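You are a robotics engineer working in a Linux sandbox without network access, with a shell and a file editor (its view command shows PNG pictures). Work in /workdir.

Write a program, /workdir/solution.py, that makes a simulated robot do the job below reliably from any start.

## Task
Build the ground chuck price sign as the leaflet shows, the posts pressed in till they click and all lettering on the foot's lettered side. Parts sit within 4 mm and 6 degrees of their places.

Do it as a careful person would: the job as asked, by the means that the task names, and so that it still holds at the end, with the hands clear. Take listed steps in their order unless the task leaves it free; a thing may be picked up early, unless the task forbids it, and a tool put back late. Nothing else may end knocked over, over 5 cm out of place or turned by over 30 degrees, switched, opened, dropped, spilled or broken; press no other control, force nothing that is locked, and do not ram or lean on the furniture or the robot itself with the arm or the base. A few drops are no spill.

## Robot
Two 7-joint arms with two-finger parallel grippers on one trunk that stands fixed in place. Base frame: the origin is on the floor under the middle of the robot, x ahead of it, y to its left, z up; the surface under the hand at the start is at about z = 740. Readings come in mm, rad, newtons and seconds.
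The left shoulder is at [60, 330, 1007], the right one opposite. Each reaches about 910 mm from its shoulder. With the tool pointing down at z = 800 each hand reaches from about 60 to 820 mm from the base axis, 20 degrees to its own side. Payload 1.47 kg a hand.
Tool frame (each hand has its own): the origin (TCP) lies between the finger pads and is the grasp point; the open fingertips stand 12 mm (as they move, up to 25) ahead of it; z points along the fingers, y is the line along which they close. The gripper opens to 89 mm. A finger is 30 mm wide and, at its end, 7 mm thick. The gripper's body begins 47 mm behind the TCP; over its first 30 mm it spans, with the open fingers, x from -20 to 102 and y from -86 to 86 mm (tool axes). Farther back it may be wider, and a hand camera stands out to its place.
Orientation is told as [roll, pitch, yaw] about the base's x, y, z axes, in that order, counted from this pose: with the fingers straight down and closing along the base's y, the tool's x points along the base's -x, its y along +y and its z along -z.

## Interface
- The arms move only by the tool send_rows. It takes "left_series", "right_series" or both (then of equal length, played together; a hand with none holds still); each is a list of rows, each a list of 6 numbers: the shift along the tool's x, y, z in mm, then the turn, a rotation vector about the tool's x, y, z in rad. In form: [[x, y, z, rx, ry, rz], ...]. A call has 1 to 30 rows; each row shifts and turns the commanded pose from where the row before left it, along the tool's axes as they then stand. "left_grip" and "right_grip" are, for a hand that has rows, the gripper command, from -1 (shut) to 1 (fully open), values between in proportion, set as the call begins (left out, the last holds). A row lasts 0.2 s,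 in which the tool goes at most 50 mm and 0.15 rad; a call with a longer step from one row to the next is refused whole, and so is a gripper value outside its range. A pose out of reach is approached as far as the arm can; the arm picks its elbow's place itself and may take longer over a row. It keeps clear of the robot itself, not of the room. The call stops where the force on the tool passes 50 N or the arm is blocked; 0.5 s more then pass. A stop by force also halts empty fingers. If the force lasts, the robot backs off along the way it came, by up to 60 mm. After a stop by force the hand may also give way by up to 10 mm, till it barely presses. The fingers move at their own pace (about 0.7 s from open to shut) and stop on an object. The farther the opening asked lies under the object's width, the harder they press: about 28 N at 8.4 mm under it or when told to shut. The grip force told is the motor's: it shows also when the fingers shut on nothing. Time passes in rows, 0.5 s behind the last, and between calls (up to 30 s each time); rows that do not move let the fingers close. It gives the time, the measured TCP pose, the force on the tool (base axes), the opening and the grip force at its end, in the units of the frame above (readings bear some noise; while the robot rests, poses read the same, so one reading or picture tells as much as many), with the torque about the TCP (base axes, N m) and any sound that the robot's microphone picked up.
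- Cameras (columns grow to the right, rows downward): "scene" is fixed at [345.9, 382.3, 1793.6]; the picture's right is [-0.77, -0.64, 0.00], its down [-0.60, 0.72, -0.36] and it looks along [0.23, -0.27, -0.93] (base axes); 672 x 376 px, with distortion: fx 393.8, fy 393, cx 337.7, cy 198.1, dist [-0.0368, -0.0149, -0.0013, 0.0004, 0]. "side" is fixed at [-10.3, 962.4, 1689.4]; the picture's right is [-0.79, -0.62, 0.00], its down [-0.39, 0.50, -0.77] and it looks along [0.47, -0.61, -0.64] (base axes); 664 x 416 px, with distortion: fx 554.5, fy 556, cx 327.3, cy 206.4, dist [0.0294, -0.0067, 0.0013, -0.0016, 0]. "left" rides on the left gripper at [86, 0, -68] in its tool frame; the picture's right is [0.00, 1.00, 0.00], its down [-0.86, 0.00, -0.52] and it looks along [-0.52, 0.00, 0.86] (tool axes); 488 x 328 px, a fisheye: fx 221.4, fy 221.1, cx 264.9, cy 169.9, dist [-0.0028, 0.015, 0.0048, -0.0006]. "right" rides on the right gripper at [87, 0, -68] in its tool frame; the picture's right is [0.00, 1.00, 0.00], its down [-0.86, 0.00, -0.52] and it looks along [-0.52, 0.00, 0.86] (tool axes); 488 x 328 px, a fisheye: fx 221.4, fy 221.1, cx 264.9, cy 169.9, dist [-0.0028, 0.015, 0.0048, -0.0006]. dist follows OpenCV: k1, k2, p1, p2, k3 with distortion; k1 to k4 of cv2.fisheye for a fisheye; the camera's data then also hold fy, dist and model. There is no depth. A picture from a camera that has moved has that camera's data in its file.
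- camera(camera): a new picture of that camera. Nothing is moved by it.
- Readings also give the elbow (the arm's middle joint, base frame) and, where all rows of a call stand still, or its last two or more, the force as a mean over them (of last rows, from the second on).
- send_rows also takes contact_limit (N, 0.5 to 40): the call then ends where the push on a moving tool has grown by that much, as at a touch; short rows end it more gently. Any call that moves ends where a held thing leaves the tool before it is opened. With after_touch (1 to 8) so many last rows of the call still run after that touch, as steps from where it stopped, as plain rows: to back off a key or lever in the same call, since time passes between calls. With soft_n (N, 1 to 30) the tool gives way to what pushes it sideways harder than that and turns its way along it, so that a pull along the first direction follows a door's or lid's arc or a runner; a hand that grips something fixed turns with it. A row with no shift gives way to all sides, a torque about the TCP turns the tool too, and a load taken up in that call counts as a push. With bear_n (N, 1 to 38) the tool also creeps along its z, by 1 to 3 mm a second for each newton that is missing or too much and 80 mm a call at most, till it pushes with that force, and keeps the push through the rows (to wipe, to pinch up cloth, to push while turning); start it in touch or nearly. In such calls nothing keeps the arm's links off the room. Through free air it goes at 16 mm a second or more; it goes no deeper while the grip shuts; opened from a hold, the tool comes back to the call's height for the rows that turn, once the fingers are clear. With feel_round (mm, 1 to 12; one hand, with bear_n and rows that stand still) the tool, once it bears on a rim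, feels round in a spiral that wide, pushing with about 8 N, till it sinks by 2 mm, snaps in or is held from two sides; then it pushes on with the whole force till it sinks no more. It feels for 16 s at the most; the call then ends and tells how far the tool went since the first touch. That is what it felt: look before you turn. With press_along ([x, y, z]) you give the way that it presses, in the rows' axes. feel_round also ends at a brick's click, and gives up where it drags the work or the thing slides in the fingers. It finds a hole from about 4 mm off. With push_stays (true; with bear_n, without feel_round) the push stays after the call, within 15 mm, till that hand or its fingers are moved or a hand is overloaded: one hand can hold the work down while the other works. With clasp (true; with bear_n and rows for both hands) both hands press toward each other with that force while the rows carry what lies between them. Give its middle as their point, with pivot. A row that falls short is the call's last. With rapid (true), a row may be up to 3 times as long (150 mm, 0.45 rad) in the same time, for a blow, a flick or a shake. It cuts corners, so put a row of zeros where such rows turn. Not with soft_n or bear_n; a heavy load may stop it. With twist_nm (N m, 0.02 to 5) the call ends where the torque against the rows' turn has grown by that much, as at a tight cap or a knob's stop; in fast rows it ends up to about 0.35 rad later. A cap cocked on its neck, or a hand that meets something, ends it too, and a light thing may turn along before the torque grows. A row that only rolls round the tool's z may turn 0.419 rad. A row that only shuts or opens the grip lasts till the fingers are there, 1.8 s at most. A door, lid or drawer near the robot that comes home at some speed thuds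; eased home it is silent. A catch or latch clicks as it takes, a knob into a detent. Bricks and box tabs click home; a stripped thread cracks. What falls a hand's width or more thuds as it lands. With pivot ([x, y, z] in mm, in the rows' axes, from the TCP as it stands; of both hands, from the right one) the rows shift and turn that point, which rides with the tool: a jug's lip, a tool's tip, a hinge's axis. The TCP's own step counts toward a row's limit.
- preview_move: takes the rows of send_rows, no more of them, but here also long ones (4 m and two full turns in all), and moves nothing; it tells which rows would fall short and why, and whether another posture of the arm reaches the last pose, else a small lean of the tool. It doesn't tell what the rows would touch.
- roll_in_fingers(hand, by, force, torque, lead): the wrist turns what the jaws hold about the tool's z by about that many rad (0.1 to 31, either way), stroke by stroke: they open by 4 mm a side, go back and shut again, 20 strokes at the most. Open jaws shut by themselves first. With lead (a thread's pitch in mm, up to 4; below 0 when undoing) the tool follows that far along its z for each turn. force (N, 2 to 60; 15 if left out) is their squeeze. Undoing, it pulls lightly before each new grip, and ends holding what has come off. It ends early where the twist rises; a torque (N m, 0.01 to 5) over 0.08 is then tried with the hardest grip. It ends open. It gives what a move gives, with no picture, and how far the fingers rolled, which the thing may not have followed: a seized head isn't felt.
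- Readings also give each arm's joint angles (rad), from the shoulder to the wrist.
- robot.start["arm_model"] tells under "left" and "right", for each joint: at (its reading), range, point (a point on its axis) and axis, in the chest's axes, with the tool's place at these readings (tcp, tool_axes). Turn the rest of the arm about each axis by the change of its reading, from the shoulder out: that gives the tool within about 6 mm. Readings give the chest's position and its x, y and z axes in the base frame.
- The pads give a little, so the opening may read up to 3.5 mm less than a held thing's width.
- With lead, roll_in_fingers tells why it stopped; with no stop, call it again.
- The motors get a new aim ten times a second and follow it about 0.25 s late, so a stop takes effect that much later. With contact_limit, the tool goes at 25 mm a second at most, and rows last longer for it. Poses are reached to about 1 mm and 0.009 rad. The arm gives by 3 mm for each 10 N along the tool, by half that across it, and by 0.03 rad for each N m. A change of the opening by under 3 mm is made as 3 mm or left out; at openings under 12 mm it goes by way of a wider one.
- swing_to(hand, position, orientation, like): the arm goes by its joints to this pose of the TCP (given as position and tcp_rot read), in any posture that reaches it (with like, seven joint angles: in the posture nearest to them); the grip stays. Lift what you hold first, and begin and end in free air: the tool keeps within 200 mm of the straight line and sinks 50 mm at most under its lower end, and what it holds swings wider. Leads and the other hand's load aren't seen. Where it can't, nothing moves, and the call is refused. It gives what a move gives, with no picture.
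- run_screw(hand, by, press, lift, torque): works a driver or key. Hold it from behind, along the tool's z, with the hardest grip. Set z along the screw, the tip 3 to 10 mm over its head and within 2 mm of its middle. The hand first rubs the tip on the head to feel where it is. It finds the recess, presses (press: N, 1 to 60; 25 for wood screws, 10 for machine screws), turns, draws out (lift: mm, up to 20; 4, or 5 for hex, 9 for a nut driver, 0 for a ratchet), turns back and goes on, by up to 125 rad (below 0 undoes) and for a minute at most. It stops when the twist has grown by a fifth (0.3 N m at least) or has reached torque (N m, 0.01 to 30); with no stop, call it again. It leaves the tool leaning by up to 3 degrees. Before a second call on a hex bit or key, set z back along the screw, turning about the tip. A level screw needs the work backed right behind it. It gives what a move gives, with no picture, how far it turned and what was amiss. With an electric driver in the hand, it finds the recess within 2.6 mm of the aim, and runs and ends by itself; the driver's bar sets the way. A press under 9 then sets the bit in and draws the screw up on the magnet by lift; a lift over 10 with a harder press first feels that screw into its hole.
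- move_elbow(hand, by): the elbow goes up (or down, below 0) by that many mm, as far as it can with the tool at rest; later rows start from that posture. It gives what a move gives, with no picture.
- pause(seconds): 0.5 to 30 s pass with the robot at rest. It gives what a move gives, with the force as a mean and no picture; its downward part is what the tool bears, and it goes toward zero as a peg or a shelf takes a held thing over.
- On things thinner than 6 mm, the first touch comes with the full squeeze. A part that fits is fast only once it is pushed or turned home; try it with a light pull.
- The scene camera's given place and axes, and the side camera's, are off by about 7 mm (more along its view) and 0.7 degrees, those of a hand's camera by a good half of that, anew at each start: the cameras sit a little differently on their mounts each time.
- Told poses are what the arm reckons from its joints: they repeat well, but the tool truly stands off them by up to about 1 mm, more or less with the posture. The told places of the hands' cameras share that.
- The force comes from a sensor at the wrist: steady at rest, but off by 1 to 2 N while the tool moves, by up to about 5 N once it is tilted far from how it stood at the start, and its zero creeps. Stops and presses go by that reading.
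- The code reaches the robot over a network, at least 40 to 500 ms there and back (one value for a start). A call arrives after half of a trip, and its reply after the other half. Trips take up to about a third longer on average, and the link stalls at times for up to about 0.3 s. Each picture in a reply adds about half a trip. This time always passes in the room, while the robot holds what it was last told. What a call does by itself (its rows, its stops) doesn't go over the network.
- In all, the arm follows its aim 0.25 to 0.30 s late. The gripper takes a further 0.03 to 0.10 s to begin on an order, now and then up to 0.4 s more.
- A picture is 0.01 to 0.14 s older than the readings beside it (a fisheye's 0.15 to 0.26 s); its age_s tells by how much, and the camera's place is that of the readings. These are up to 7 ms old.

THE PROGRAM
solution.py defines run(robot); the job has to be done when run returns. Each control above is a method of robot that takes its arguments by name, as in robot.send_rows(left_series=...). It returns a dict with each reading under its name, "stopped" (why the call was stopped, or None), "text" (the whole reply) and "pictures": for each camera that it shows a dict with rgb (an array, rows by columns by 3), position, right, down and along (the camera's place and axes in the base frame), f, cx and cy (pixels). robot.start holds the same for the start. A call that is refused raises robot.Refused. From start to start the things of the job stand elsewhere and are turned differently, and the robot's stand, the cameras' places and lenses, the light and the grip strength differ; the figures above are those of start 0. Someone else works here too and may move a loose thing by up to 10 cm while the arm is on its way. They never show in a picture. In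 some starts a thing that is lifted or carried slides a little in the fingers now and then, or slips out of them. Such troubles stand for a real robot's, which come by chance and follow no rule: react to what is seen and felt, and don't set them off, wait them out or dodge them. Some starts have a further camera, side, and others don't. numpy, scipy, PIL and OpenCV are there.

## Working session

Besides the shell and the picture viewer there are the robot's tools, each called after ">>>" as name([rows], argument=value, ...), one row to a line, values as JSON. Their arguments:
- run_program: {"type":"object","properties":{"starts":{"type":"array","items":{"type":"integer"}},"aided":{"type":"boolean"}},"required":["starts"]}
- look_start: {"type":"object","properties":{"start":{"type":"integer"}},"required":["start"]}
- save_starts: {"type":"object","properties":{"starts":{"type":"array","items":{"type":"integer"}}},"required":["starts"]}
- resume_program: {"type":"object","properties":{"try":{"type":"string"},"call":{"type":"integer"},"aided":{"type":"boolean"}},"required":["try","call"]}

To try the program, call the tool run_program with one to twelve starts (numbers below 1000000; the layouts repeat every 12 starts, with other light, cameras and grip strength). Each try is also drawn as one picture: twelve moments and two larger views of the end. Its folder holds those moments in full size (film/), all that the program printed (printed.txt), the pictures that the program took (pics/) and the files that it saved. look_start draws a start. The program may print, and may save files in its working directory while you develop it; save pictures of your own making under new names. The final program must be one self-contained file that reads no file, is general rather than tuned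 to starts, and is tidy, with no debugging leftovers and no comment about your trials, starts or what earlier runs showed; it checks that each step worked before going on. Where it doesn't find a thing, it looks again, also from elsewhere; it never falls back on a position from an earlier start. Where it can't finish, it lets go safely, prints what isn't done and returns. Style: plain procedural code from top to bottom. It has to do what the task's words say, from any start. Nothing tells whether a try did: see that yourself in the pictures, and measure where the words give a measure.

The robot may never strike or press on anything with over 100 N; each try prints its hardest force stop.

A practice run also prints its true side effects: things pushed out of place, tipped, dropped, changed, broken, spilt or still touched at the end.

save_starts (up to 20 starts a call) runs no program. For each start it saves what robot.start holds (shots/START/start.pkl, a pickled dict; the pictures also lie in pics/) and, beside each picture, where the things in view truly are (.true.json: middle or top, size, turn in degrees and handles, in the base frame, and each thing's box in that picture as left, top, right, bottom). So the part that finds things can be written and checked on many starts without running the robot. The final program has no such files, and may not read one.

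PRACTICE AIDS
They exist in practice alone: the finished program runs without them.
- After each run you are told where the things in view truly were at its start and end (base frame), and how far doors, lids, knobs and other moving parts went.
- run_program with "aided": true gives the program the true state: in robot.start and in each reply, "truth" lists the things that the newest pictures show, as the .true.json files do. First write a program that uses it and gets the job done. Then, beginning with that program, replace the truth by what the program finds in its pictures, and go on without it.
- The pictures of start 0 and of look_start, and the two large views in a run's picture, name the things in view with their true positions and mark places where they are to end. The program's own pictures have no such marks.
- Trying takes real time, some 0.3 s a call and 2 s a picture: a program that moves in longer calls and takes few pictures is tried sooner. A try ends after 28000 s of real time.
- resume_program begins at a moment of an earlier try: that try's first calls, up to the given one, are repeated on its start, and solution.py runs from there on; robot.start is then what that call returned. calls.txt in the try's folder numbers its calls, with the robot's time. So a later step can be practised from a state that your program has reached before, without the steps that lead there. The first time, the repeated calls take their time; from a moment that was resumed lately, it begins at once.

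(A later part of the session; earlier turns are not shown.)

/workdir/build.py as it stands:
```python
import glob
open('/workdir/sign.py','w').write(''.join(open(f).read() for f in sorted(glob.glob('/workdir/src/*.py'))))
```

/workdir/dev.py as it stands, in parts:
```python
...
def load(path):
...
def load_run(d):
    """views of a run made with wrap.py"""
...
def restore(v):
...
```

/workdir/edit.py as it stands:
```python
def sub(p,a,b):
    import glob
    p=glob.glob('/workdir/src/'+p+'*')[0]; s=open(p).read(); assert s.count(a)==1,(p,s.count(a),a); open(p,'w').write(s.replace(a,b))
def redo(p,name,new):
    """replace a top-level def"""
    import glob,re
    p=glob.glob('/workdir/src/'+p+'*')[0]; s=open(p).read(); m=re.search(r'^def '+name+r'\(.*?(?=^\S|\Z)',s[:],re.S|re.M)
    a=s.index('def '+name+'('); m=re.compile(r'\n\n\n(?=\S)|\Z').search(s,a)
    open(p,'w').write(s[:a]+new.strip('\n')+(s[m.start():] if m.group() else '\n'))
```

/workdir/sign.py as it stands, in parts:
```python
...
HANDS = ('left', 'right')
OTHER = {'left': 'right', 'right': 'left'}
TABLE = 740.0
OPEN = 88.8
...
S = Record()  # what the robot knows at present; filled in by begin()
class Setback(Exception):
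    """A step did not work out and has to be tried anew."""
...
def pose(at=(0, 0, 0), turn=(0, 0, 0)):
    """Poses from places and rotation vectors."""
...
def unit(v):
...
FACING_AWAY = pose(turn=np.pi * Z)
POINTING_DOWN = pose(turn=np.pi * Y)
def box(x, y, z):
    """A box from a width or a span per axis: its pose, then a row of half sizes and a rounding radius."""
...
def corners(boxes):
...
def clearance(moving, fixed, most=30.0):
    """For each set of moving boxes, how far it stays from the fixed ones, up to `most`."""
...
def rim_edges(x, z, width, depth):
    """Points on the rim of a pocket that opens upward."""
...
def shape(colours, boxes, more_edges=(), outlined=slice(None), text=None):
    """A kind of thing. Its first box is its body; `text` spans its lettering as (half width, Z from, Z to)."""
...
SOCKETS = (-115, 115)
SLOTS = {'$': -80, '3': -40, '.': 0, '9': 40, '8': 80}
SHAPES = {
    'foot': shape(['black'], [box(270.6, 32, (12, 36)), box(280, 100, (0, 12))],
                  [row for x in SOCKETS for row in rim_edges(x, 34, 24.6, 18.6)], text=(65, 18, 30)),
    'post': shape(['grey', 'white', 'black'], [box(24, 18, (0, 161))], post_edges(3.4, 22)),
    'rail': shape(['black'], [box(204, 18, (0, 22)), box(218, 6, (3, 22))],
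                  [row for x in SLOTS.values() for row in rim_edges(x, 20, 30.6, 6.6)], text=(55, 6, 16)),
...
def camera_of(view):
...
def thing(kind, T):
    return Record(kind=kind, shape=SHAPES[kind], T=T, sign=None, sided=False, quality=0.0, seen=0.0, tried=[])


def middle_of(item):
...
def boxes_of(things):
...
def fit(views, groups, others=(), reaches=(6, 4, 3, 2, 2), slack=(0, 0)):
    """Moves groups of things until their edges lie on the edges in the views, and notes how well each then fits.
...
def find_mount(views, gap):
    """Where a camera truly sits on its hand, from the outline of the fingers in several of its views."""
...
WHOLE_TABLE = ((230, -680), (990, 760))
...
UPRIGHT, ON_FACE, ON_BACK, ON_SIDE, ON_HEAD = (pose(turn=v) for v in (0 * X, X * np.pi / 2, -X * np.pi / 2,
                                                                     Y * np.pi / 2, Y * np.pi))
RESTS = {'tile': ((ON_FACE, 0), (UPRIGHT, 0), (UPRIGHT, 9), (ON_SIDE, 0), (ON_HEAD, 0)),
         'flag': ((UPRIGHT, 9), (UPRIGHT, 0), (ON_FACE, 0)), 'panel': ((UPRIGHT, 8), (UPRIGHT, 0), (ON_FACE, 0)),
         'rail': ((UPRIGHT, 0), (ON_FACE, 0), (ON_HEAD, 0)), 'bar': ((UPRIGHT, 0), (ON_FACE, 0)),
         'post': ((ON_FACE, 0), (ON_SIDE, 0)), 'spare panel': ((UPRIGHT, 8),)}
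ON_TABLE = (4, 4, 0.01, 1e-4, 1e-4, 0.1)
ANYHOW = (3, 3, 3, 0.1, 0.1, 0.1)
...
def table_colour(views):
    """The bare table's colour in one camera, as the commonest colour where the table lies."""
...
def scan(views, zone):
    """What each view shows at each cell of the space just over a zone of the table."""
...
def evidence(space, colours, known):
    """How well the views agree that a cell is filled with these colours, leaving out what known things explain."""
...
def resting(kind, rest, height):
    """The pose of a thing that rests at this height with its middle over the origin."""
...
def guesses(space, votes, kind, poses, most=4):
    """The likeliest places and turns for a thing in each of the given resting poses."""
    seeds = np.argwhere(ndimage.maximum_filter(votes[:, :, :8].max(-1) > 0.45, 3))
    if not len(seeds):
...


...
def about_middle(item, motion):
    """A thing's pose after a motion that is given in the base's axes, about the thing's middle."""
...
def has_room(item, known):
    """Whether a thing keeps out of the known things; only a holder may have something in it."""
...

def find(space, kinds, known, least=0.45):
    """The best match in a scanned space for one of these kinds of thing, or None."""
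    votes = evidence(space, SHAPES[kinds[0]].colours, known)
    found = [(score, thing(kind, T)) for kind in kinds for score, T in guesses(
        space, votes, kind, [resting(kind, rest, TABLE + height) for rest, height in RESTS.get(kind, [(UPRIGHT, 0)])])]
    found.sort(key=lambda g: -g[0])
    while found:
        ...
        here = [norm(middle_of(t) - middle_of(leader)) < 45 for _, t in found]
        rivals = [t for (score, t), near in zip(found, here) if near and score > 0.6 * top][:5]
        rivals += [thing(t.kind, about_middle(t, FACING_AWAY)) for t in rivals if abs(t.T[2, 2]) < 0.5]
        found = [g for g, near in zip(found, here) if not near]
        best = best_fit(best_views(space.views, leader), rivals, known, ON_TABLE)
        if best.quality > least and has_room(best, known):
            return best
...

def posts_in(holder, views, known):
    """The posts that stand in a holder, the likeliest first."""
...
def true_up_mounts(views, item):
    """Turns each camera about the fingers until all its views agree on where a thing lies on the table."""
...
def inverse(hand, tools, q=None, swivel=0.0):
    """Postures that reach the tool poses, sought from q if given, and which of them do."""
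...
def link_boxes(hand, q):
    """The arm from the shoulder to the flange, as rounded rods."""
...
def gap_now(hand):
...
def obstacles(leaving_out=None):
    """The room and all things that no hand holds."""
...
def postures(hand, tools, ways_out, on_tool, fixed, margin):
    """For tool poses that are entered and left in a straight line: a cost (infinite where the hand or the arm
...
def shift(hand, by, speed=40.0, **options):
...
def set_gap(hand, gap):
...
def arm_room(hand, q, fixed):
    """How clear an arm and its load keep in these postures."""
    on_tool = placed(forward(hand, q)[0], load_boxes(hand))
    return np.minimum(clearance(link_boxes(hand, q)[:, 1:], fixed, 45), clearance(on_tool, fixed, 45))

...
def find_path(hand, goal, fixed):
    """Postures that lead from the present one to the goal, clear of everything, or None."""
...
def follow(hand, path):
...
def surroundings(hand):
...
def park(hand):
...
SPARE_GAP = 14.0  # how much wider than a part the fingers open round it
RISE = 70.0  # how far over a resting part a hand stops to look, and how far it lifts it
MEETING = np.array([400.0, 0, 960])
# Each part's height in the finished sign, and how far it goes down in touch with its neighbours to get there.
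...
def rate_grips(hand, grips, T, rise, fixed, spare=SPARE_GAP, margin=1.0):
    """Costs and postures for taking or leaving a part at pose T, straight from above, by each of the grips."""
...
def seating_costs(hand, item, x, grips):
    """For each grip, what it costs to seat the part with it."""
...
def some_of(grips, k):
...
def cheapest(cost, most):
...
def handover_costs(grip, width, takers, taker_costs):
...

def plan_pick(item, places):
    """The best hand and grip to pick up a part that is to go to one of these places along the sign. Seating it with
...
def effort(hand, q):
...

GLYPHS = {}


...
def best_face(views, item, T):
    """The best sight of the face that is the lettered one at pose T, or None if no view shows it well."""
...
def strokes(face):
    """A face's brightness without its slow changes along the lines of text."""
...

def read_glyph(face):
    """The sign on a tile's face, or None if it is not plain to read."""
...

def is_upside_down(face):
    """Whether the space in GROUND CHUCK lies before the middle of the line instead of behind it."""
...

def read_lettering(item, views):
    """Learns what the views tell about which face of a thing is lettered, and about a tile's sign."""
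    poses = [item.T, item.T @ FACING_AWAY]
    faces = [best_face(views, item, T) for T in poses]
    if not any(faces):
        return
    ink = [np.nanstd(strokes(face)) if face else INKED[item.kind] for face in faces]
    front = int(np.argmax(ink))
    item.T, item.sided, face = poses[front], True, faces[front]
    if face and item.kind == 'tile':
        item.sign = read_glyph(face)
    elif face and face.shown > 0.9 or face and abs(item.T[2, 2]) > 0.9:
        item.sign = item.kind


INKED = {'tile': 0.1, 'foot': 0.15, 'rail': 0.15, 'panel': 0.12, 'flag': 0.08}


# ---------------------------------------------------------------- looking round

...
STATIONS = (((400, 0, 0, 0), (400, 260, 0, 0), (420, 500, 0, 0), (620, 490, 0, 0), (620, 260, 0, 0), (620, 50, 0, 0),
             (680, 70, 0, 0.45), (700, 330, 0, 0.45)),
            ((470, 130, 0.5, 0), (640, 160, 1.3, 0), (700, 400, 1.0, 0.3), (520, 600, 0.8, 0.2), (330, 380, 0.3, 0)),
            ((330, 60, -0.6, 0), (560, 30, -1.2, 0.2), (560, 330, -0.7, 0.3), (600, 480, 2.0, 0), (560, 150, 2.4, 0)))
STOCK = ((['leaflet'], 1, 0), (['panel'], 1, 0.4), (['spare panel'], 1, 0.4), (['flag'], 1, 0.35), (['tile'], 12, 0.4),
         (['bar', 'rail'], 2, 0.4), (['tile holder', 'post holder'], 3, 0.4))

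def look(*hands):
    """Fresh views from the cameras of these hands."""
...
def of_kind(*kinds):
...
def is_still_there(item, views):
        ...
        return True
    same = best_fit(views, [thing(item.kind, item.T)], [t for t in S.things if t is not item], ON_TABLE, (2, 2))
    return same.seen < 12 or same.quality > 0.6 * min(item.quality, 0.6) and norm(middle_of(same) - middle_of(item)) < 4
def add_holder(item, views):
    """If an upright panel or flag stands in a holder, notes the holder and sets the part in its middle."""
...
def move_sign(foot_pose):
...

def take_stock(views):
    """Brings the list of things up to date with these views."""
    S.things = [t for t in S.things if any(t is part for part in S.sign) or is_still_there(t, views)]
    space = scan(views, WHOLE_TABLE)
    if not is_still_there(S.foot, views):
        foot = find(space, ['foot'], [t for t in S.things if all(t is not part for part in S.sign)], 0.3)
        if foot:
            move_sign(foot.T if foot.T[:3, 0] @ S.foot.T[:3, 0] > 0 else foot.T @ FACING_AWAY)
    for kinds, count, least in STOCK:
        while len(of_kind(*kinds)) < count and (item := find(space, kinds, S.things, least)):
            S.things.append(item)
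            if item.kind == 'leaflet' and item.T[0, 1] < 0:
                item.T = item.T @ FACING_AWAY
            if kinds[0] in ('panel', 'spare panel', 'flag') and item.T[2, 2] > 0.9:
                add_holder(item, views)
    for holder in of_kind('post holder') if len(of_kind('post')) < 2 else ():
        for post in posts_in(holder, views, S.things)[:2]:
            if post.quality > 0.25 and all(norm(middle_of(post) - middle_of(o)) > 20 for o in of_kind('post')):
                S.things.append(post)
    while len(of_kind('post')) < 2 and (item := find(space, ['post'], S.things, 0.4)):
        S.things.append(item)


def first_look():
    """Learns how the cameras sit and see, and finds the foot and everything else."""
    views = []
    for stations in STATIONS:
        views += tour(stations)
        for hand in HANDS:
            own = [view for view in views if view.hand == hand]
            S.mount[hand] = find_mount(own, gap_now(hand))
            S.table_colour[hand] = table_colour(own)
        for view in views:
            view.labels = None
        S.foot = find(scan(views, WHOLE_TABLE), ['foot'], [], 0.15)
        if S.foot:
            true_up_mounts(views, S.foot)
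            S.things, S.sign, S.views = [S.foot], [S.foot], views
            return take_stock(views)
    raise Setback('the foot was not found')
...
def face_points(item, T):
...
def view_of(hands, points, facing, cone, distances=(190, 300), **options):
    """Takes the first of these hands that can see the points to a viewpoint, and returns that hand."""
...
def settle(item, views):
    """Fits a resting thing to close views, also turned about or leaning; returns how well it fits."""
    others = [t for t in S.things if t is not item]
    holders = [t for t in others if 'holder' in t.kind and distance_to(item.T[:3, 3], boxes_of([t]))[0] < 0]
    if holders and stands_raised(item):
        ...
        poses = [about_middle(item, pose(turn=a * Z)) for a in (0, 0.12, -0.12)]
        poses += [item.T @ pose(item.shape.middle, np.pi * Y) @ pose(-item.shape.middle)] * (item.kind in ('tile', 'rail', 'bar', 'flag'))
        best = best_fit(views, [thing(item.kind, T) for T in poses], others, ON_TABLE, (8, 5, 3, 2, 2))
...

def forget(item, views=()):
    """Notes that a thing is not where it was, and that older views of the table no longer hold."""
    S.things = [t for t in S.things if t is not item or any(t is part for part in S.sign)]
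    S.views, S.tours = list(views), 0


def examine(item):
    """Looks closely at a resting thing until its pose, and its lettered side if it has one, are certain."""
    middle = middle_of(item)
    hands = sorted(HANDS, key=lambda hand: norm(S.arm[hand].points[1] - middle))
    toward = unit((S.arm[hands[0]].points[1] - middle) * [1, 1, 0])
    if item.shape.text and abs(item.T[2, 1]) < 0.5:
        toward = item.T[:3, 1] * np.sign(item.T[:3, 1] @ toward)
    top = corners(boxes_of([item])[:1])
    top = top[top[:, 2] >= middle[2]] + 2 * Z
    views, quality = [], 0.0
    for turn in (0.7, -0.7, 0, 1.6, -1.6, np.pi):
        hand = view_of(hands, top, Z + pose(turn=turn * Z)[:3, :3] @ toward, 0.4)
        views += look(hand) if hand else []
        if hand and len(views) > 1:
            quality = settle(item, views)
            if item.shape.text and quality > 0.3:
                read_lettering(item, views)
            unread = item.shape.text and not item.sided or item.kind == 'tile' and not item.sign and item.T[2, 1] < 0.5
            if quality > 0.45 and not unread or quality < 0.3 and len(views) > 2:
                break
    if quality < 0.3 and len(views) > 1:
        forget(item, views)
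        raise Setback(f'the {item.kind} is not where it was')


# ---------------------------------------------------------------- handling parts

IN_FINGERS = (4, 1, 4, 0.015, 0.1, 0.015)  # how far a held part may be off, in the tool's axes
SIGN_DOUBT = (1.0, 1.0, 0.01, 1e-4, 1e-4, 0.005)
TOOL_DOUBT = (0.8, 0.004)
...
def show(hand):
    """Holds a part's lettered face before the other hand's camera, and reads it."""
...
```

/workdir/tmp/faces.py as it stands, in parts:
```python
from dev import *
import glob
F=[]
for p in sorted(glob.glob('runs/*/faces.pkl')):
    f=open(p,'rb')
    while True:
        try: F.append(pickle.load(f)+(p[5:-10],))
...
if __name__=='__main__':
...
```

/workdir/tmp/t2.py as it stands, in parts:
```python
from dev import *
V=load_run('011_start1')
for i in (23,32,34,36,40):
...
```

```bash
cd /workdir && cat > tmp/e1.py <<'E'
import sys; sys.path.insert(0,'/workdir')
from edit import *
sub('g_','GLYPHS = {}\n','''# The signs that tiles may bear, and the lines on the two parts whose shape hardly tells top from bottom.
TILE_SIGNS = '$3.98467'
TILE_ART = """
    .....++..... ............ ............ ............ ............ ............ ............ ............
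    .....##..... ............ ............ ............ ............ ............ ............ ............
    ...+####.... ..++++++++.. ............ ....+##+.... ...+####+... ....+++..... ....+##+.... ..########..
    ..+######+.. ..########+. ............ ..+######... ..+######+.. ...+##+..... ...######+.. ..########..
    ..###++###.. ..+#######+. ............ ..###++###.. ..###.+###.. ...###...... ..###++##+.. ..##+++###..
    ..##+..+##+. ......+###.. ............ ..###..+##.. ..##+..+##.. ...##+...... ..##+..###.. ..++...##+..
    ..##+...##+. .....+###... ............ ..##+..+##.. ..##+..+##.. ..+##+...... ..##+..+++.. ......+##+..
    ..###....... ....+###.... ............ ..##+..+##+. ..###..###.. ..###....... ..##++++.... ......+##...
    ..+###+..... ....####+... ............ ..###..###+. ..+######... .+##+..+++.. ..#######... ......###...
    ...+####+... .....++##+.. ............ ..+#######+. ...######... .+##+..##+.. ..#######+.. ......##+...
    .....####+.. .......+##.. ............ ...#######+. ..###++##+.. .###+++###.. ..###..###.. .....+##+...
    ......+###.. ........##+. ............ ....++++##+. ..##+..+##.. .#########+. ..##+..+##.. .....###....
    .+##...+##+. ..++....##+. ............ ..+++..+##+. ..##+..+##.. .++#######+. ..##+..+##.. .....##+....
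    .+##+...##+. ..###..+##+. ............ ..###..+##+. ..##+..+##.. ....+++###+. ..##+..###.. ....+##+....
    ..###++###+. ..###..+##.. .....##..... ..+##++###.. ..###++###.. .......###.. ..###++###.. ....###.....
    ..+######+.. ..+######+.. ....+##+.... ...######+.. ..+######+.. .......###.. ...######+.. ....###.....
    ...+####+... ...+#####... .....##..... ....####+... ...+####+... .......+#+.. ....+##+.... ...+##+.....
    .....##..... .....++..... ............ ............ ............ ............ ............ ............
    .....++..... ............ ............ ............ ............ ............ ............ ............"""
LINE_ART = {'panel': """
    ####+.+######..######..##..+##.+##+.+##.+#####+.....+####+..##..+#+.##+..##..+####+..##.+#
    +..++.+#+..##++##..##+.##..+##.####++##.##+..##+...+#+..++..##..+#+.##+..##.+#+..++..##+#+
    ++###.+#####+.+##..+#+.##..+##.+#######.##+..##+...+#+......#######.##+..##.+#+......####+
    +.+##.###.##+.+##..###+##+.+##.###.####.##+..##+...+##..+#..##..+##.##+..##.+##..++..##++#
    ####+.+#+..##..######..+#####..##+..###.######+.....+####+..##..+#+..#####+..+####+..##..+""", 'rail': """
    .+####+####++#++###++####...####+####++####...####++####.##.##+##.##+####+
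    .+#+#####+####+#+.+++#+.....##+####+..##+##+..##+####++#+##.##+#####+#+.##
    .+####+####+####+...+##+....####+###+.+####...####+##..#+#+.##+#####+#+.#+
    .+#+...##+#++#+##++++#+.....##...##+..+#+#+...##...+#++#+##+##+#++##+#+.#+
    .+#....#+.#++#.+##+.+###+...#+...+###+++.++...#+....+##+..+##..++.++.+#++."""}
INKED = {'tile': 0.1, 'foot': 0.15, 'rail': 0.13, 'panel': 0.13, 'flag': 0.08}  # a lettered face's least contrast
''')
redo('g_','read_glyph','''
def likeness(face, rows):
    """How well a face's light marks match a drawing, at the best of small shifts."""
    shown = np.isfinite(face.brightness)

    def marks(picture):
        fine, broad = (ndimage.gaussian_filter(np.where(shown, picture, 0), blur)[shown]
                       / ndimage.gaussian_filter(1.0 * shown, blur)[shown] for blur in (1, 6))
        return unit(fine - broad)

    drawn = cv2.resize(np.array([['.+#'.index(c) for c in row] for row in rows], float), shown.shape[::-1])
    seen = marks(np.exp(face.brightness))
    return max(seen @ marks(ndimage.shift(drawn, by, order=0, mode='nearest')) for by in product(range(-2, 3), repeat=2))


def read_glyph(face):
    """The sign on a tile's face, or None if it is not plain to read."""
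    negative = Record(brightness=np.log(3 - np.exp(face.brightness)))
    scores = [likeness(negative, TILE_ART.split()[k::len(TILE_SIGNS)]) for k in range(len(TILE_SIGNS))]
    second, best = np.sort(scores)[-2:]
    return TILE_SIGNS[np.argmax(scores)] if best > 0.7 and best > second + 0.04 else None
''')
redo('g_','is_upside_down','''
def turned_over(item, T):
    """A thing's pose with its top and bottom changed about."""
    return T @ pose(item.shape.middle, np.pi * Y) @ pose(-item.shape.middle)
''')
redo('g_','read_lettering','''
def read_lettering(item, views):
    """Learns what the views tell about which face of a thing is lettered, which way up, and with what."""
    poses = [item.T, item.T @ FACING_AWAY]
    faces = [best_face(views, item, T) for T in poses]
    if not any(faces):
        return
    front = int(np.argmax([np.nanstd(strokes(face)) if face else INKED[item.kind] for face in faces]))
    item.T, item.sided, face = poses[front], True, faces[front]
    if face and item.kind == 'tile':
        item.sign = read_glyph(face)
    elif face and item.kind in LINE_ART:
        rows = LINE_ART[item.kind].split()
        upright, inverted = likeness(face, rows), likeness(face, [row[::-1] for row in rows[::-1]])
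        if max(upright, inverted) > 0.45 and abs(upright - inverted) > 0.1:
            item.T, item.sign = item.T if upright > inverted else turned_over(item, item.T), item.kind
    elif face and np.nanstd(strokes(face)) > INKED[item.kind]:
        item.sign = item.kind
''')
sub('g_',"\n\nINKED = {'tile': 0.1, 'foot': 0.15, 'rail': 0.15, 'panel': 0.12, 'flag': 0.08}\n","")
E
python tmp/e1.py; cat > tmp/g6.py <<'E'
import sys; sys.path.insert(0,'/workdir/tmp')
from faces import *
F+=pickle.load(open('tmp/faces_old.pkl','rb'))
for s,b,d,p in sorted(F,key=lambda f:f[0]):
    neg=Record(brightness=np.log(3-np.exp(b)))
    sc=np.array([likeness(neg, TILE_ART.split()[k::8]) for k in range(8)]); o=np.argsort(-sc)
    print(s,'%.2f'%d,read_glyph(Record(brightness=b)),'%.2f'%sc[o[0]],TILE_SIGNS[o[1]],'%.2f'%sc[o[1]],end=' | ')
print()
for run in ('012_start1','012_start2','011_start0'):
  V=load_run(run); o=[]
  for v in V[16::3]:
    restore(v)
    for t in S.things:
        if t.kind in LINE_ART:
            for T in (t.T,t.T@FACING_AWAY):
                f=best_face([v],t,T)
                if f:
                    rows=LINE_ART[t.kind].split(); o.append('%s d%.1f s%.1f i%.2f %.2f/%.2f'%(t.kind[0],f.detail,f.shown,np.nanstd(strokes(f)),likeness(f,rows),likeness(f,[r[::-1] for r in rows[::-1]])))
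  print(run,' | '.join(o[:22]))
E
./py tmp/g6.py
```

```text
$ 1.24 $ 0.97 8 0.80 | $ 1.36 $ 0.98 8 0.79 | $ 1.33 $ 0.97 8 0.78 | $ 1.19 $ 0.97 8 0.80 | . 0.52 . 0.96 7 0.38 | . 1.38 . 0.99 7 0.39 | 3 0.94 3 0.97 6 0.69 | 3 1.04 3 0.98 6 0.71 | 3 1.04 3 0.98 6 0.71 | 3 1.04 3 0.97 6 0.71 | 3 1.08 3 0.98 6 0.69 | 3 0.83 3 0.97 6 0.71 | 3 0.56 3 0.95 6 0.67 | 4 0.54 4 0.97 9 0.51 | 4 0.35 4 0.94 9 0.51 | 6 0.53 6 0.91 8 0.85 | 6 0.52 6 0.92 8 0.87 | 6 0.35 6 0.95 8 0.90 | 7 0.64 7 0.98 9 0.49 | 7 0.51 7 0.97 9 0.50 | 7 0.42 7 0.97 9 0.45 | 7 0.42 7 0.97 9 0.50 | 7 0.36 7 0.97 9 0.51 | 7 0.42 7 0.97 9 0.54 | 7 0.41 7 0.98 9 0.46 | 7 0.36 7 0.95 9 0.49 | 7 0.41 7 0.96 9 0.52 | 7 0.36 7 0.96 9 0.50 | 7 0.36 7 0.96 9 0.51 | 7 0.41 7 0.97 9 0.50 | 8 1.29 8 0.99 6 0.93 | 8 1.22 8 0.98 6 0.93 | 8 1.23 8 0.98 6 0.93 | 8 1.21 8 0.98 6 0.92 | 9 1.22 9 0.97 8 0.89 | 9 1.33 9 0.98 8 0.88 | 9 1.32 9 0.98 8 0.88 | 9 1.21 9 0.98 8 0.88 | 
012_start1 r d0.6 s1.0 i0.04 0.29/-0.19 | r d0.8 s0.6 i0.28 0.66/0.19 | r d1.0 s1.0 i0.41 0.86/0.15 | r d0.9 s1.0 i0.40 0.89/0.17 | r d0.8 s1.0 i0.36 0.82/0.15 | r d0.8 s1.0 i0.46 0.89/0.18 | r d0.8 s1.0 i0.38 0.87/0.14 | r d0.5 s0.6 i0.29 0.86/0.21 | r d1.0 s1.0 i0.43 0.94/0.13 | p d0.9 s1.0 i0.45 0.86/0.27 | r d0.7 s0.7 i0.42 0.93/0.18 | p d0.9 s1.0 i0.45 0.86/0.28 | r d0.7 s0.6 i0.42 0.91/0.20 | p d0.5 s0.8 i0.03 0.07/0.04 | p d0.9 s1.0 i0.47 0.92/0.30 | r d0.7 s1.0 i0.42 0.83/0.16
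012_start2 r d0.8 s0.7 i0.33 0.88/0.22 | r d0.5 s1.0 i0.21 0.79/0.01 | r d1.0 s1.0 i0.38 0.81/0.08 | r d1.0 s1.0 i0.37 0.83/0.00 | r d1.0 s1.0 i0.32 0.93/0.11 | r d0.7 s1.0 i0.28 0.85/0.09
011_start0 p d1.4 s0.6 i0.51 0.86/0.25 | r d1.0 s0.8 i0.42 0.67/0.15 | r d1.1 s0.7 i0.35 0.93/0.17 | r d1.0 s1.0 i0.51 0.90/0.15 | r d1.0 s1.0 i0.51 0.87/0.15 | r d0.9 s1.0 i0.49 0.90/0.12
```

```bash
cd /workdir && cat > tmp/s1.py <<'E'
from dev import *
for run in ('011_start0','011_start1','012_start1','012_start2'):
    V=load_run(run); last={}
    for v in V:
        for t in v.s['truth'] or []: last[t['name']]=t
    print(run,[(n.replace('figure ','').replace(' tile',''),t['centre'][1],t['centre'][2],t['tilt']) for n,t in last.items() if abs(t['centre'][0]-608)<3 and t['centre'][2]>780 and 'post' not in n])
# slot pitch from pictures of the empty rail
V=load_run('012_start1')
vs=[v for v in V if any(k=='rail' and b for k,_,_,_,b,_ in v.s['things']) and not any(k=='tile' and b for k,_,_,_,b,_ in v.s['things'])]+V[49:53]
for p in (38,38.5,39,39.5,40,40.5):
  o=[]
  for w in (29.6,30.6,31.6):
    SHAPES['rail']=shape(['black'], [box(204, 18, (0, 22)), box(218, 6, (3, 22))],[row for x in np.arange(-2,3)*p for row in rim_edges(x, 20, w, 6.6)],text=(55,6,16)); q=[]
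    for v in V[16:]:
        restore(v); r=of_kind('rail')[0]
        if norm(camera_of(v)[:3,3]-middle_of(r))<230 and not any(t.kind=='tile' for t in S.sign):
            fit([v],[([r],ANYHOW)],S.things); q.append(r.quality*r.seen)
    o.append(round(float(sum(q))))
  print(p,o)
E
./py tmp/s1.py
```

```text
011_start0 [('price rail', 99.0, 787.0, 0), ('dollar', 178.0, 818.0, 0), ('point', 99.0, 818.0, 0), ('nine', 60.0, 818.0, 0), ('eight', 21.0, 818.0, 0)]
011_start1 [('price rail', 1.0, 787.0, 0), ('dollar', 79.0, 818.0, 0), ('three', 40.0, 818.0, 0), ('nine', -38.0, 818.0, 0), ('eight', -77.0, 818.0, 0)]
012_start1 [('price rail', -1.0, 787.0, 0), ('dollar', 77.0, 818.0, 0), ('three', 38.0, 818.0, 0), ('point', -1.0, 818.0, 0), ('nine', -40.0, 818.0, 0), ('eight', -79.0, 818.0, 0), ('ground chuck panel', 0.0, 876.0, 0), ('cross bar', 0.0, 918.0, 0), ('offer flag', 0.0, 949.0, 0)]
012_start2 [('price rail', 101.0, 787.0, 0), ('dollar', 180.0, 818.0, 0), ('three', 141.0, 818.0, 0), ('nine', 62.0, 818.0, 0), ('eight', 23.0, 818.0, 0)]
38 [491, 494, 483]
38.5 [501, 500, 497]
39 [497, 505, 511]
39.5 [498, 507, 513]
40 [496, 483, 480]
40.5 [483, 470, 482]
```

```bash
cd /workdir && cat > tmp/e2.py <<'E'
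import sys; sys.path.insert(0,'/workdir')
from edit import *
sub('b_',"{'$': -80, '3': -40, '.': 0, '9': 40, '8': 80}","{'$': -78, '3': -39, '.': 0, '9': 39, '8': 78}")
sub('c_',"T=T, sign=None, sided=False, quality=0.0, seen=0.0, tried=[])","T=T, home=T, sign=None, sided=False, quality=0.0, seen=0.0, tried=[])")
# ---- reading
sub('g_','def likeness(face, rows):\n    """How well a face\'s light marks match a drawing, at the best of small shifts."""','def likeness(face, rows, dark_to_light=\'.+#\'):\n    """How well a face\'s marks match a drawing, at the best of small shifts."""')
sub('g_',"[['.+#'.index(c)","[[dark_to_light.index(c)")
redo('g_','read_glyph','''
def read_glyph(face):
    """The sign on a tile's face, or None if it is not plain to read."""
    scores = [likeness(face, TILE_ART.split()[k::len(TILE_SIGNS)], '#+.') for k in range(len(TILE_SIGNS))]
    second, best = np.sort(scores)[-2:]
    return TILE_SIGNS[np.argmax(scores)] if best > 0.75 and 1 - best < 0.75 * (1 - second) else None
''')
redo('g_','turned_over','''
def head_over_heels(item):
    return pose(item.shape.middle, np.pi * Y) @ pose(-item.shape.middle)


def turn_frame(item, half_turn):
    """Notes that a thing lies the other way round than was thought."""
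    item.T, item.home = item.T @ half_turn, item.home @ half_turn
    for held in S.held.values():
        if held and held.item is item:
            held.grip = half_turn @ held.grip
''')
redo('g_','read_lettering','''
def read_lettering(item, views):
    """Learns what the views tell about which face of a thing is lettered, which way up, and with what."""
    faces = [best_face(views, item, T) for T in (item.T, item.T @ FACING_AWAY)]
    if not any(faces):
        return
    front, back = (np.nanstd(strokes(face)) if face else INKED[item.kind] for face in faces)
    if back > front:
        turn_frame(item, FACING_AWAY)
        item.sign = None
    item.sided, face = True, faces[int(back > front)]
    if item.sign or face is None or max(front, back) < INKED[item.kind]:
        return
    if item.kind == 'tile':
        item.sign = read_glyph(face)
    elif item.kind in LINE_ART:
        rows = LINE_ART[item.kind].split()
        upright, inverted = likeness(face, rows), likeness(face, [row[::-1] for row in rows[::-1]])
        if max(upright, inverted) > 0.55:
            turn_frame(item, UPRIGHT if upright > inverted else head_over_heels(item))
            item.sign = item.kind
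    else:
        item.sign = item.kind
''')
# ---- looking
sub('g_','''STOCK = ((['leaflet'], 1, 0), (['panel'], 1, 0.4), (['spare panel'], 1, 0.4), (['flag'], 1, 0.35), (['tile'], 12, 0.4),
         (['bar', 'rail'], 2, 0.4), (['tile holder', 'post holder'], 3, 0.4))''','''# How many things of each kind to look for; kinds that look alike are sought together.
STOCK = ({'leaflet': 1}, {'panel': 1}, {'spare panel': 1}, {'flag': 1}, {'tile': 12}, {'bar': 1, 'rail': 1},
         {'tile holder': 2, 'post holder': 1})''')
redo('g_','tour','''
def tour():
    """Views of the table from high up, by one free hand after the other; each tour takes other stations."""
    views = []
    for hand in [hand for hand in HANDS if not S.held[hand]]:
        side = np.sign(S.arm[hand].points[1, 1])
        park(OTHER[hand])
        set_gap(hand, OPEN)
        tools = np.array([pose([x, side * y, 1010], -side * turn * Z) @ pose(turn=(0.09 - lean) * Y) @ POINTING_DOWN
                          for x, y, turn, lean in STATIONS[S.tours % len(STATIONS)]])
        q, reached = inverse(hand, tools)
        for posture in q[reached]:
            if path := find_path(hand, posture, surroundings(hand)):
                follow(hand, path)
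                views += look(hand)
        park(hand)
    S.tours += 1
    return views
''')
redo('g_','loose','''
def is_built_in(item):
    return any(item is part for part in S.sign)


def is_held(item):
    return any(held and held.item is item for held in S.held.values())


def loose(kind):
    return [t for t in of_kind(kind) if not is_built_in(t)]


def others_than(item):
    return [t for t in S.things if t is not item]
''')
sub('g_',"[thing(item.kind, item.T)], [t for t in S.things if t is not item], ON_TABLE, (2, 2))","[thing(item.kind, item.T)], others_than(item), ON_TABLE, (2, 2))")
redo('g_','take_stock','''
def take_stock(views):
    """Brings the list of things up to date with these views; returns the space that they show."""
    S.things = [t for t in S.things if is_built_in(t) or is_held(t) or is_still_there(t, views)]
    space = scan(views, WHOLE_TABLE)
    if not is_still_there(S.foot, views):
        foot = find(space, ['foot'], [t for t in S.things if not is_built_in(t)], 0.3)
        if foot:
            move_sign(foot.T if foot.T[:3, 0] @ S.foot.T[:3, 0] > 0 else foot.T @ FACING_AWAY)
    for counts in STOCK:
        while (kinds := [kind for kind in counts if len(of_kind(kind)) < counts[kind]]) and (
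                item := find(space, kinds, S.things, 0 if 'leaflet' in counts else 0.38)):
            S.things.append(item)
            if item.kind == 'leaflet' and item.T[0, 1] < 0:
                item.T = item.T @ FACING_AWAY
            if item.kind in ('panel', 'spare panel', 'flag') and item.T[2, 2] > 0.9:
                add_holder(item, views)
    for holder in of_kind('post holder') if len(of_kind('post')) < 2 else ():
        for post in posts_in(holder, views, S.things)[:2 - len(of_kind('post'))]:
            if post.quality > 0.25 and all(norm(middle_of(post) - middle_of(o)) > 20 for o in of_kind('post')):
                S.things.append(post)
    while len(of_kind('post')) < 2 and (item := find(space, ['post'], S.things, 0.4)):
        S.things.append(item)
    return space
''')
redo('g_','first_look','''
def first_look():
    """Learns how the cameras sit and see, and finds the foot and everything else."""
    S.views += tour()
    for hand in HANDS:
        own = [view for view in S.views if view.hand == hand]
        S.mount[hand], S.table_colour[hand] = find_mount(own, gap_now(hand)), table_colour(own)
    for view in S.views:
        view.labels = None
    S.foot = find(scan(S.views, WHOLE_TABLE), ['foot'], [], 0.15)
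    if not S.foot:
        raise Setback('the foot was not found')
    true_up_mounts(S.views, S.foot)
    S.things, S.sign = [S.foot], [S.foot]
    take_stock(S.views)
''')
redo('g_','search','''
def search(kind=None):
    """Looks over the table anew; if that shows no further part of the given kind, also for one that lies askew."""
    S.views = S.views[-20:] + tour()
    known = loose(kind)
    space, S.stale = take_stock(S.views), False
    if kind and all(any(t is k for k in known) for t in loose(kind)):
        S.things += filter(None, [find(space, [kind], S.things, 0.3, askew=True)])
''')
sub('g_',"    others = [t for t in S.things if t is not item]\n","    others = others_than(item)\n")
sub('g_',"poses += [item.T @ pose(item.shape.middle, np.pi * Y) @ pose(-item.shape.middle)] * (item.kind in ('tile', 'rail', 'bar', 'flag'))","poses += [item.T @ head_over_heels(item)] * (item.kind not in ('foot', 'panel') and not item.sign)")
redo('g_','forget','''
def forget(item, views=()):
    """Notes that a thing is not where it was, and that older views of the table no longer hold."""
    S.things = S.things if item is S.foot else others_than(item)
    S.views, S.tours, S.stale = list(views), 0, True


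def nearest_hands(point):
    return sorted(HANDS, key=lambda hand: norm(S.arm[hand].points[1] - point))
''')
redo('g_','examine','''
def examine(item):
    """Looks closely at a resting thing until its pose is certain, and reads it if a camera can get to its face."""
    middle = middle_of(item)
    hands = nearest_hands(middle)
    toward = unit((S.arm[hands[0]].points[1] - middle) * [1, 1, 0])
    if item.shape.text and abs(item.T[2, 1]) < 0.5:
        toward = item.T[:3, 1] * np.sign(item.T[:3, 1] @ toward)
    top = corners(boxes_of([item])[:1])
    top = top[top[:, 2] >= middle[2]] + 2 * Z
    views, quality = [], 0.0
    for turn in (0.7, -0.7, 0, 1.6, -1.6, np.pi):
        hand = view_of(hands, top, Z + pose(turn=turn * Z)[:3, :3] @ toward, 0.4)
        views += look(hand) if hand else []
        if hand and len(views) > 1:
            quality = settle(item, views)
            if quality > 0.45 or quality < 0.3 and len(views) > 2:
                break
    if quality < 0.3 and len(views) > 1:
        forget(item, views)
        raise Setback(f'the {item.kind} is not where it was')
    if item.shape.text:
        read_lettering(item, views)
        for _ in range(2):
            T = item.T if item.sided or item.T[:3, 1] @ (toward + Z) < 0 else item.T @ FACING_AWAY
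            if not item.sign and T[2, 1] < 0.5 and (hand := view_of(hands, face_points(item, T), 0.6 * Z - T[:3, 1], 0.45, (165, 240))):
                views += look(hand)
                read_lettering(item, views)
''')
# ---- finding parts that lie askew
sub('d_','''def find(space, kinds, known, least=0.45):
    """The best match in a scanned space for one of these kinds of thing, or None."""
    votes = evidence(space, SHAPES[kinds[0]].colours, known)
    found = [(score, thing(kind, T)) for kind in kinds for score, T in guesses(
        space, votes, kind, [resting(kind, rest, TABLE + height) for rest, height in RESTS.get(kind, [(UPRIGHT, 0)])])]
''','''def askew_rests(kind):
    """How a fallen part may lie: on top of something, or with an edge or an end on it."""
    size = SHAPES[kind].size
    tilts = [a * X for a in np.radians([15, 35, 55, 72, 108, 125, 145, 165])]
    rests = [(pose(turn=turn), height) for turn in tilts for height in (0, 12)]
    rests += [(pose(turn=side * np.arcsin(rise / size[0]) * Y) @ ON_FACE, height)
              for side, rise, height in product((-1, 1), (12, 22, 34), (0, 12))]
    rests += [(pose(turn=side * np.arcsin(rise / size[2]) * X) @ ON_FACE, 0)
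              for side, rise in product((-1, 1), (14, 28)) if size[2] > 100]
    return rests + [(rest, height) for rest in (ON_FACE, ON_SIDE) for height in (0, 12, 20, 36)]


def find(space, kinds, known, least=0.45, askew=False):
    """The best match in a scanned space for one of these kinds of thing, or None."""
    votes = evidence(space, SHAPES[kinds[0]].colours, known)
    found = [(score, thing(kind, T)) for kind in kinds for score, T in guesses(space, votes, kind, [
        resting(kind, rest, TABLE + height) for rest, height in (askew_rests(kind) if askew else RESTS.get(kind, [(UPRIGHT, 0)]))])]
''')
sub('d_',"if near and score > 0.6 * top][:5]","if near and score > 0.6 * top][:16 if askew else 5]")
sub('d_',"if abs(t.T[2, 2]) < 0.5]","if askew or abs(t.T[2, 2]) < 0.5]")
sub('d_',"rivals, known, ON_TABLE)\n        if best.quality > least and has_room(best, known):","rivals, known, ANYHOW if askew else ON_TABLE)\n        if best.quality > least and has_room(best, known):")
sub('d_',"votes[:, :, :8].max(-1)","votes[:, :, :12].max(-1)")
# ---- arms
sub('e_','''    return np.minimum(clearance(link_boxes(hand, q)[:, 1:], fixed, 45), clearance(on_tool, fixed, 45))''','''    room = np.minimum(clearance(link_boxes(hand, q)[:, 1:], fixed, 45), clearance(on_tool, fixed, 45))
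    return np.minimum(room, on_tool[:, -1, 0, 3] - WHOLE_TABLE[0][0]) if S.held[hand] else room''')
sub('e_','"""How clear an arm and its load keep in these postures."""','"""How clear an arm and its load keep in these postures; a load also has to stay over the table."""')
# ---- planning
redo('f_','plan_pick','''
def rise_for(item):
    """How far a part has to go straight up to be free."""
    in_sign = clearance(boxes_of([item]), boxes_of(S.sign[1:])) < 5
    return max(RISE, S.foot.T[2, 3] + 195 - item.T[2, 3]) if in_sign else RISE


def plan_pick(item, places):
    """The best hand and grip to pick up a part that is to go to one of these places along the sign. Seating it with
    the same grip is best, handing it over next best, and laying it down for another grip the last resort.
    Where room is short, the fingers open less, or close askew and so turn the part."""
    grips, options = S.grips[item.kind], []
    hides_sign = (abs(grips.T[:, 1, 1]) > 0.9) * (item.kind == 'tile' and not item.sign)
    seating = {hand: [seating_costs(hand, item, x, grips) for x in places] for hand in HANDS}
    for (spare, skew, margin, extra), hand in product(APPROACHES, HANDS):
        if any(option.cost < 7 * extra for option in options):
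            break
        skewed = about_middle(item, pose(turn=skew * Z))
        picking = rate_grips(hand, grips, skewed, rise_for(item), obstacles(item), spare, margin)
        own = picking.cost + effort(hand, picking.outer) + extra + 30 * hides_sign
        np.add.at(own, [k for h, k in item.tried if h == hand], 1.0)
        onward = np.minimum(np.max(seating[hand], 0), 20.0)
        takers = [cheapest(cost, 60) for cost in seating[OTHER[hand]]]
        for k in cheapest(own, 70) if all(map(len, takers)) else ():
            if own[k] + 4 < min([(own + onward).min()] + [option.cost for option in options]):
                onward[k] = min(onward[k], 4 + max(
                    handover_costs(grips.T[k], grips.width[k], some_of(grips, t), cost[t]).min()
                    for t, cost in zip(takers, seating[OTHER[hand]])))
        options += [Record(cost=own[k] + onward[k], hand=hand, index=k, width=grips.width[k], spare=spare, skew=skew,
                           posture=picking.outer[k]) for k in cheapest(own + onward, 1)]
    return min(options, key=lambda o: o.cost, default=None)
''')
sub('f_',"MEETING = ","# Ways to come at a part: spare opening, skew, room left round the hand, and what that costs.\nAPPROACHES = ((SPARE_GAP, 0, 1, 0), (7, 0, 1, 0.6), (12, 0.14, 0.5, 3.5), (12, -0.14, 0.5, 3.5), (7, 0, -1, 4.5))\nMEETING = ")
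E
python tmp/e2.py && python build.py
```

```text
(no output)
```

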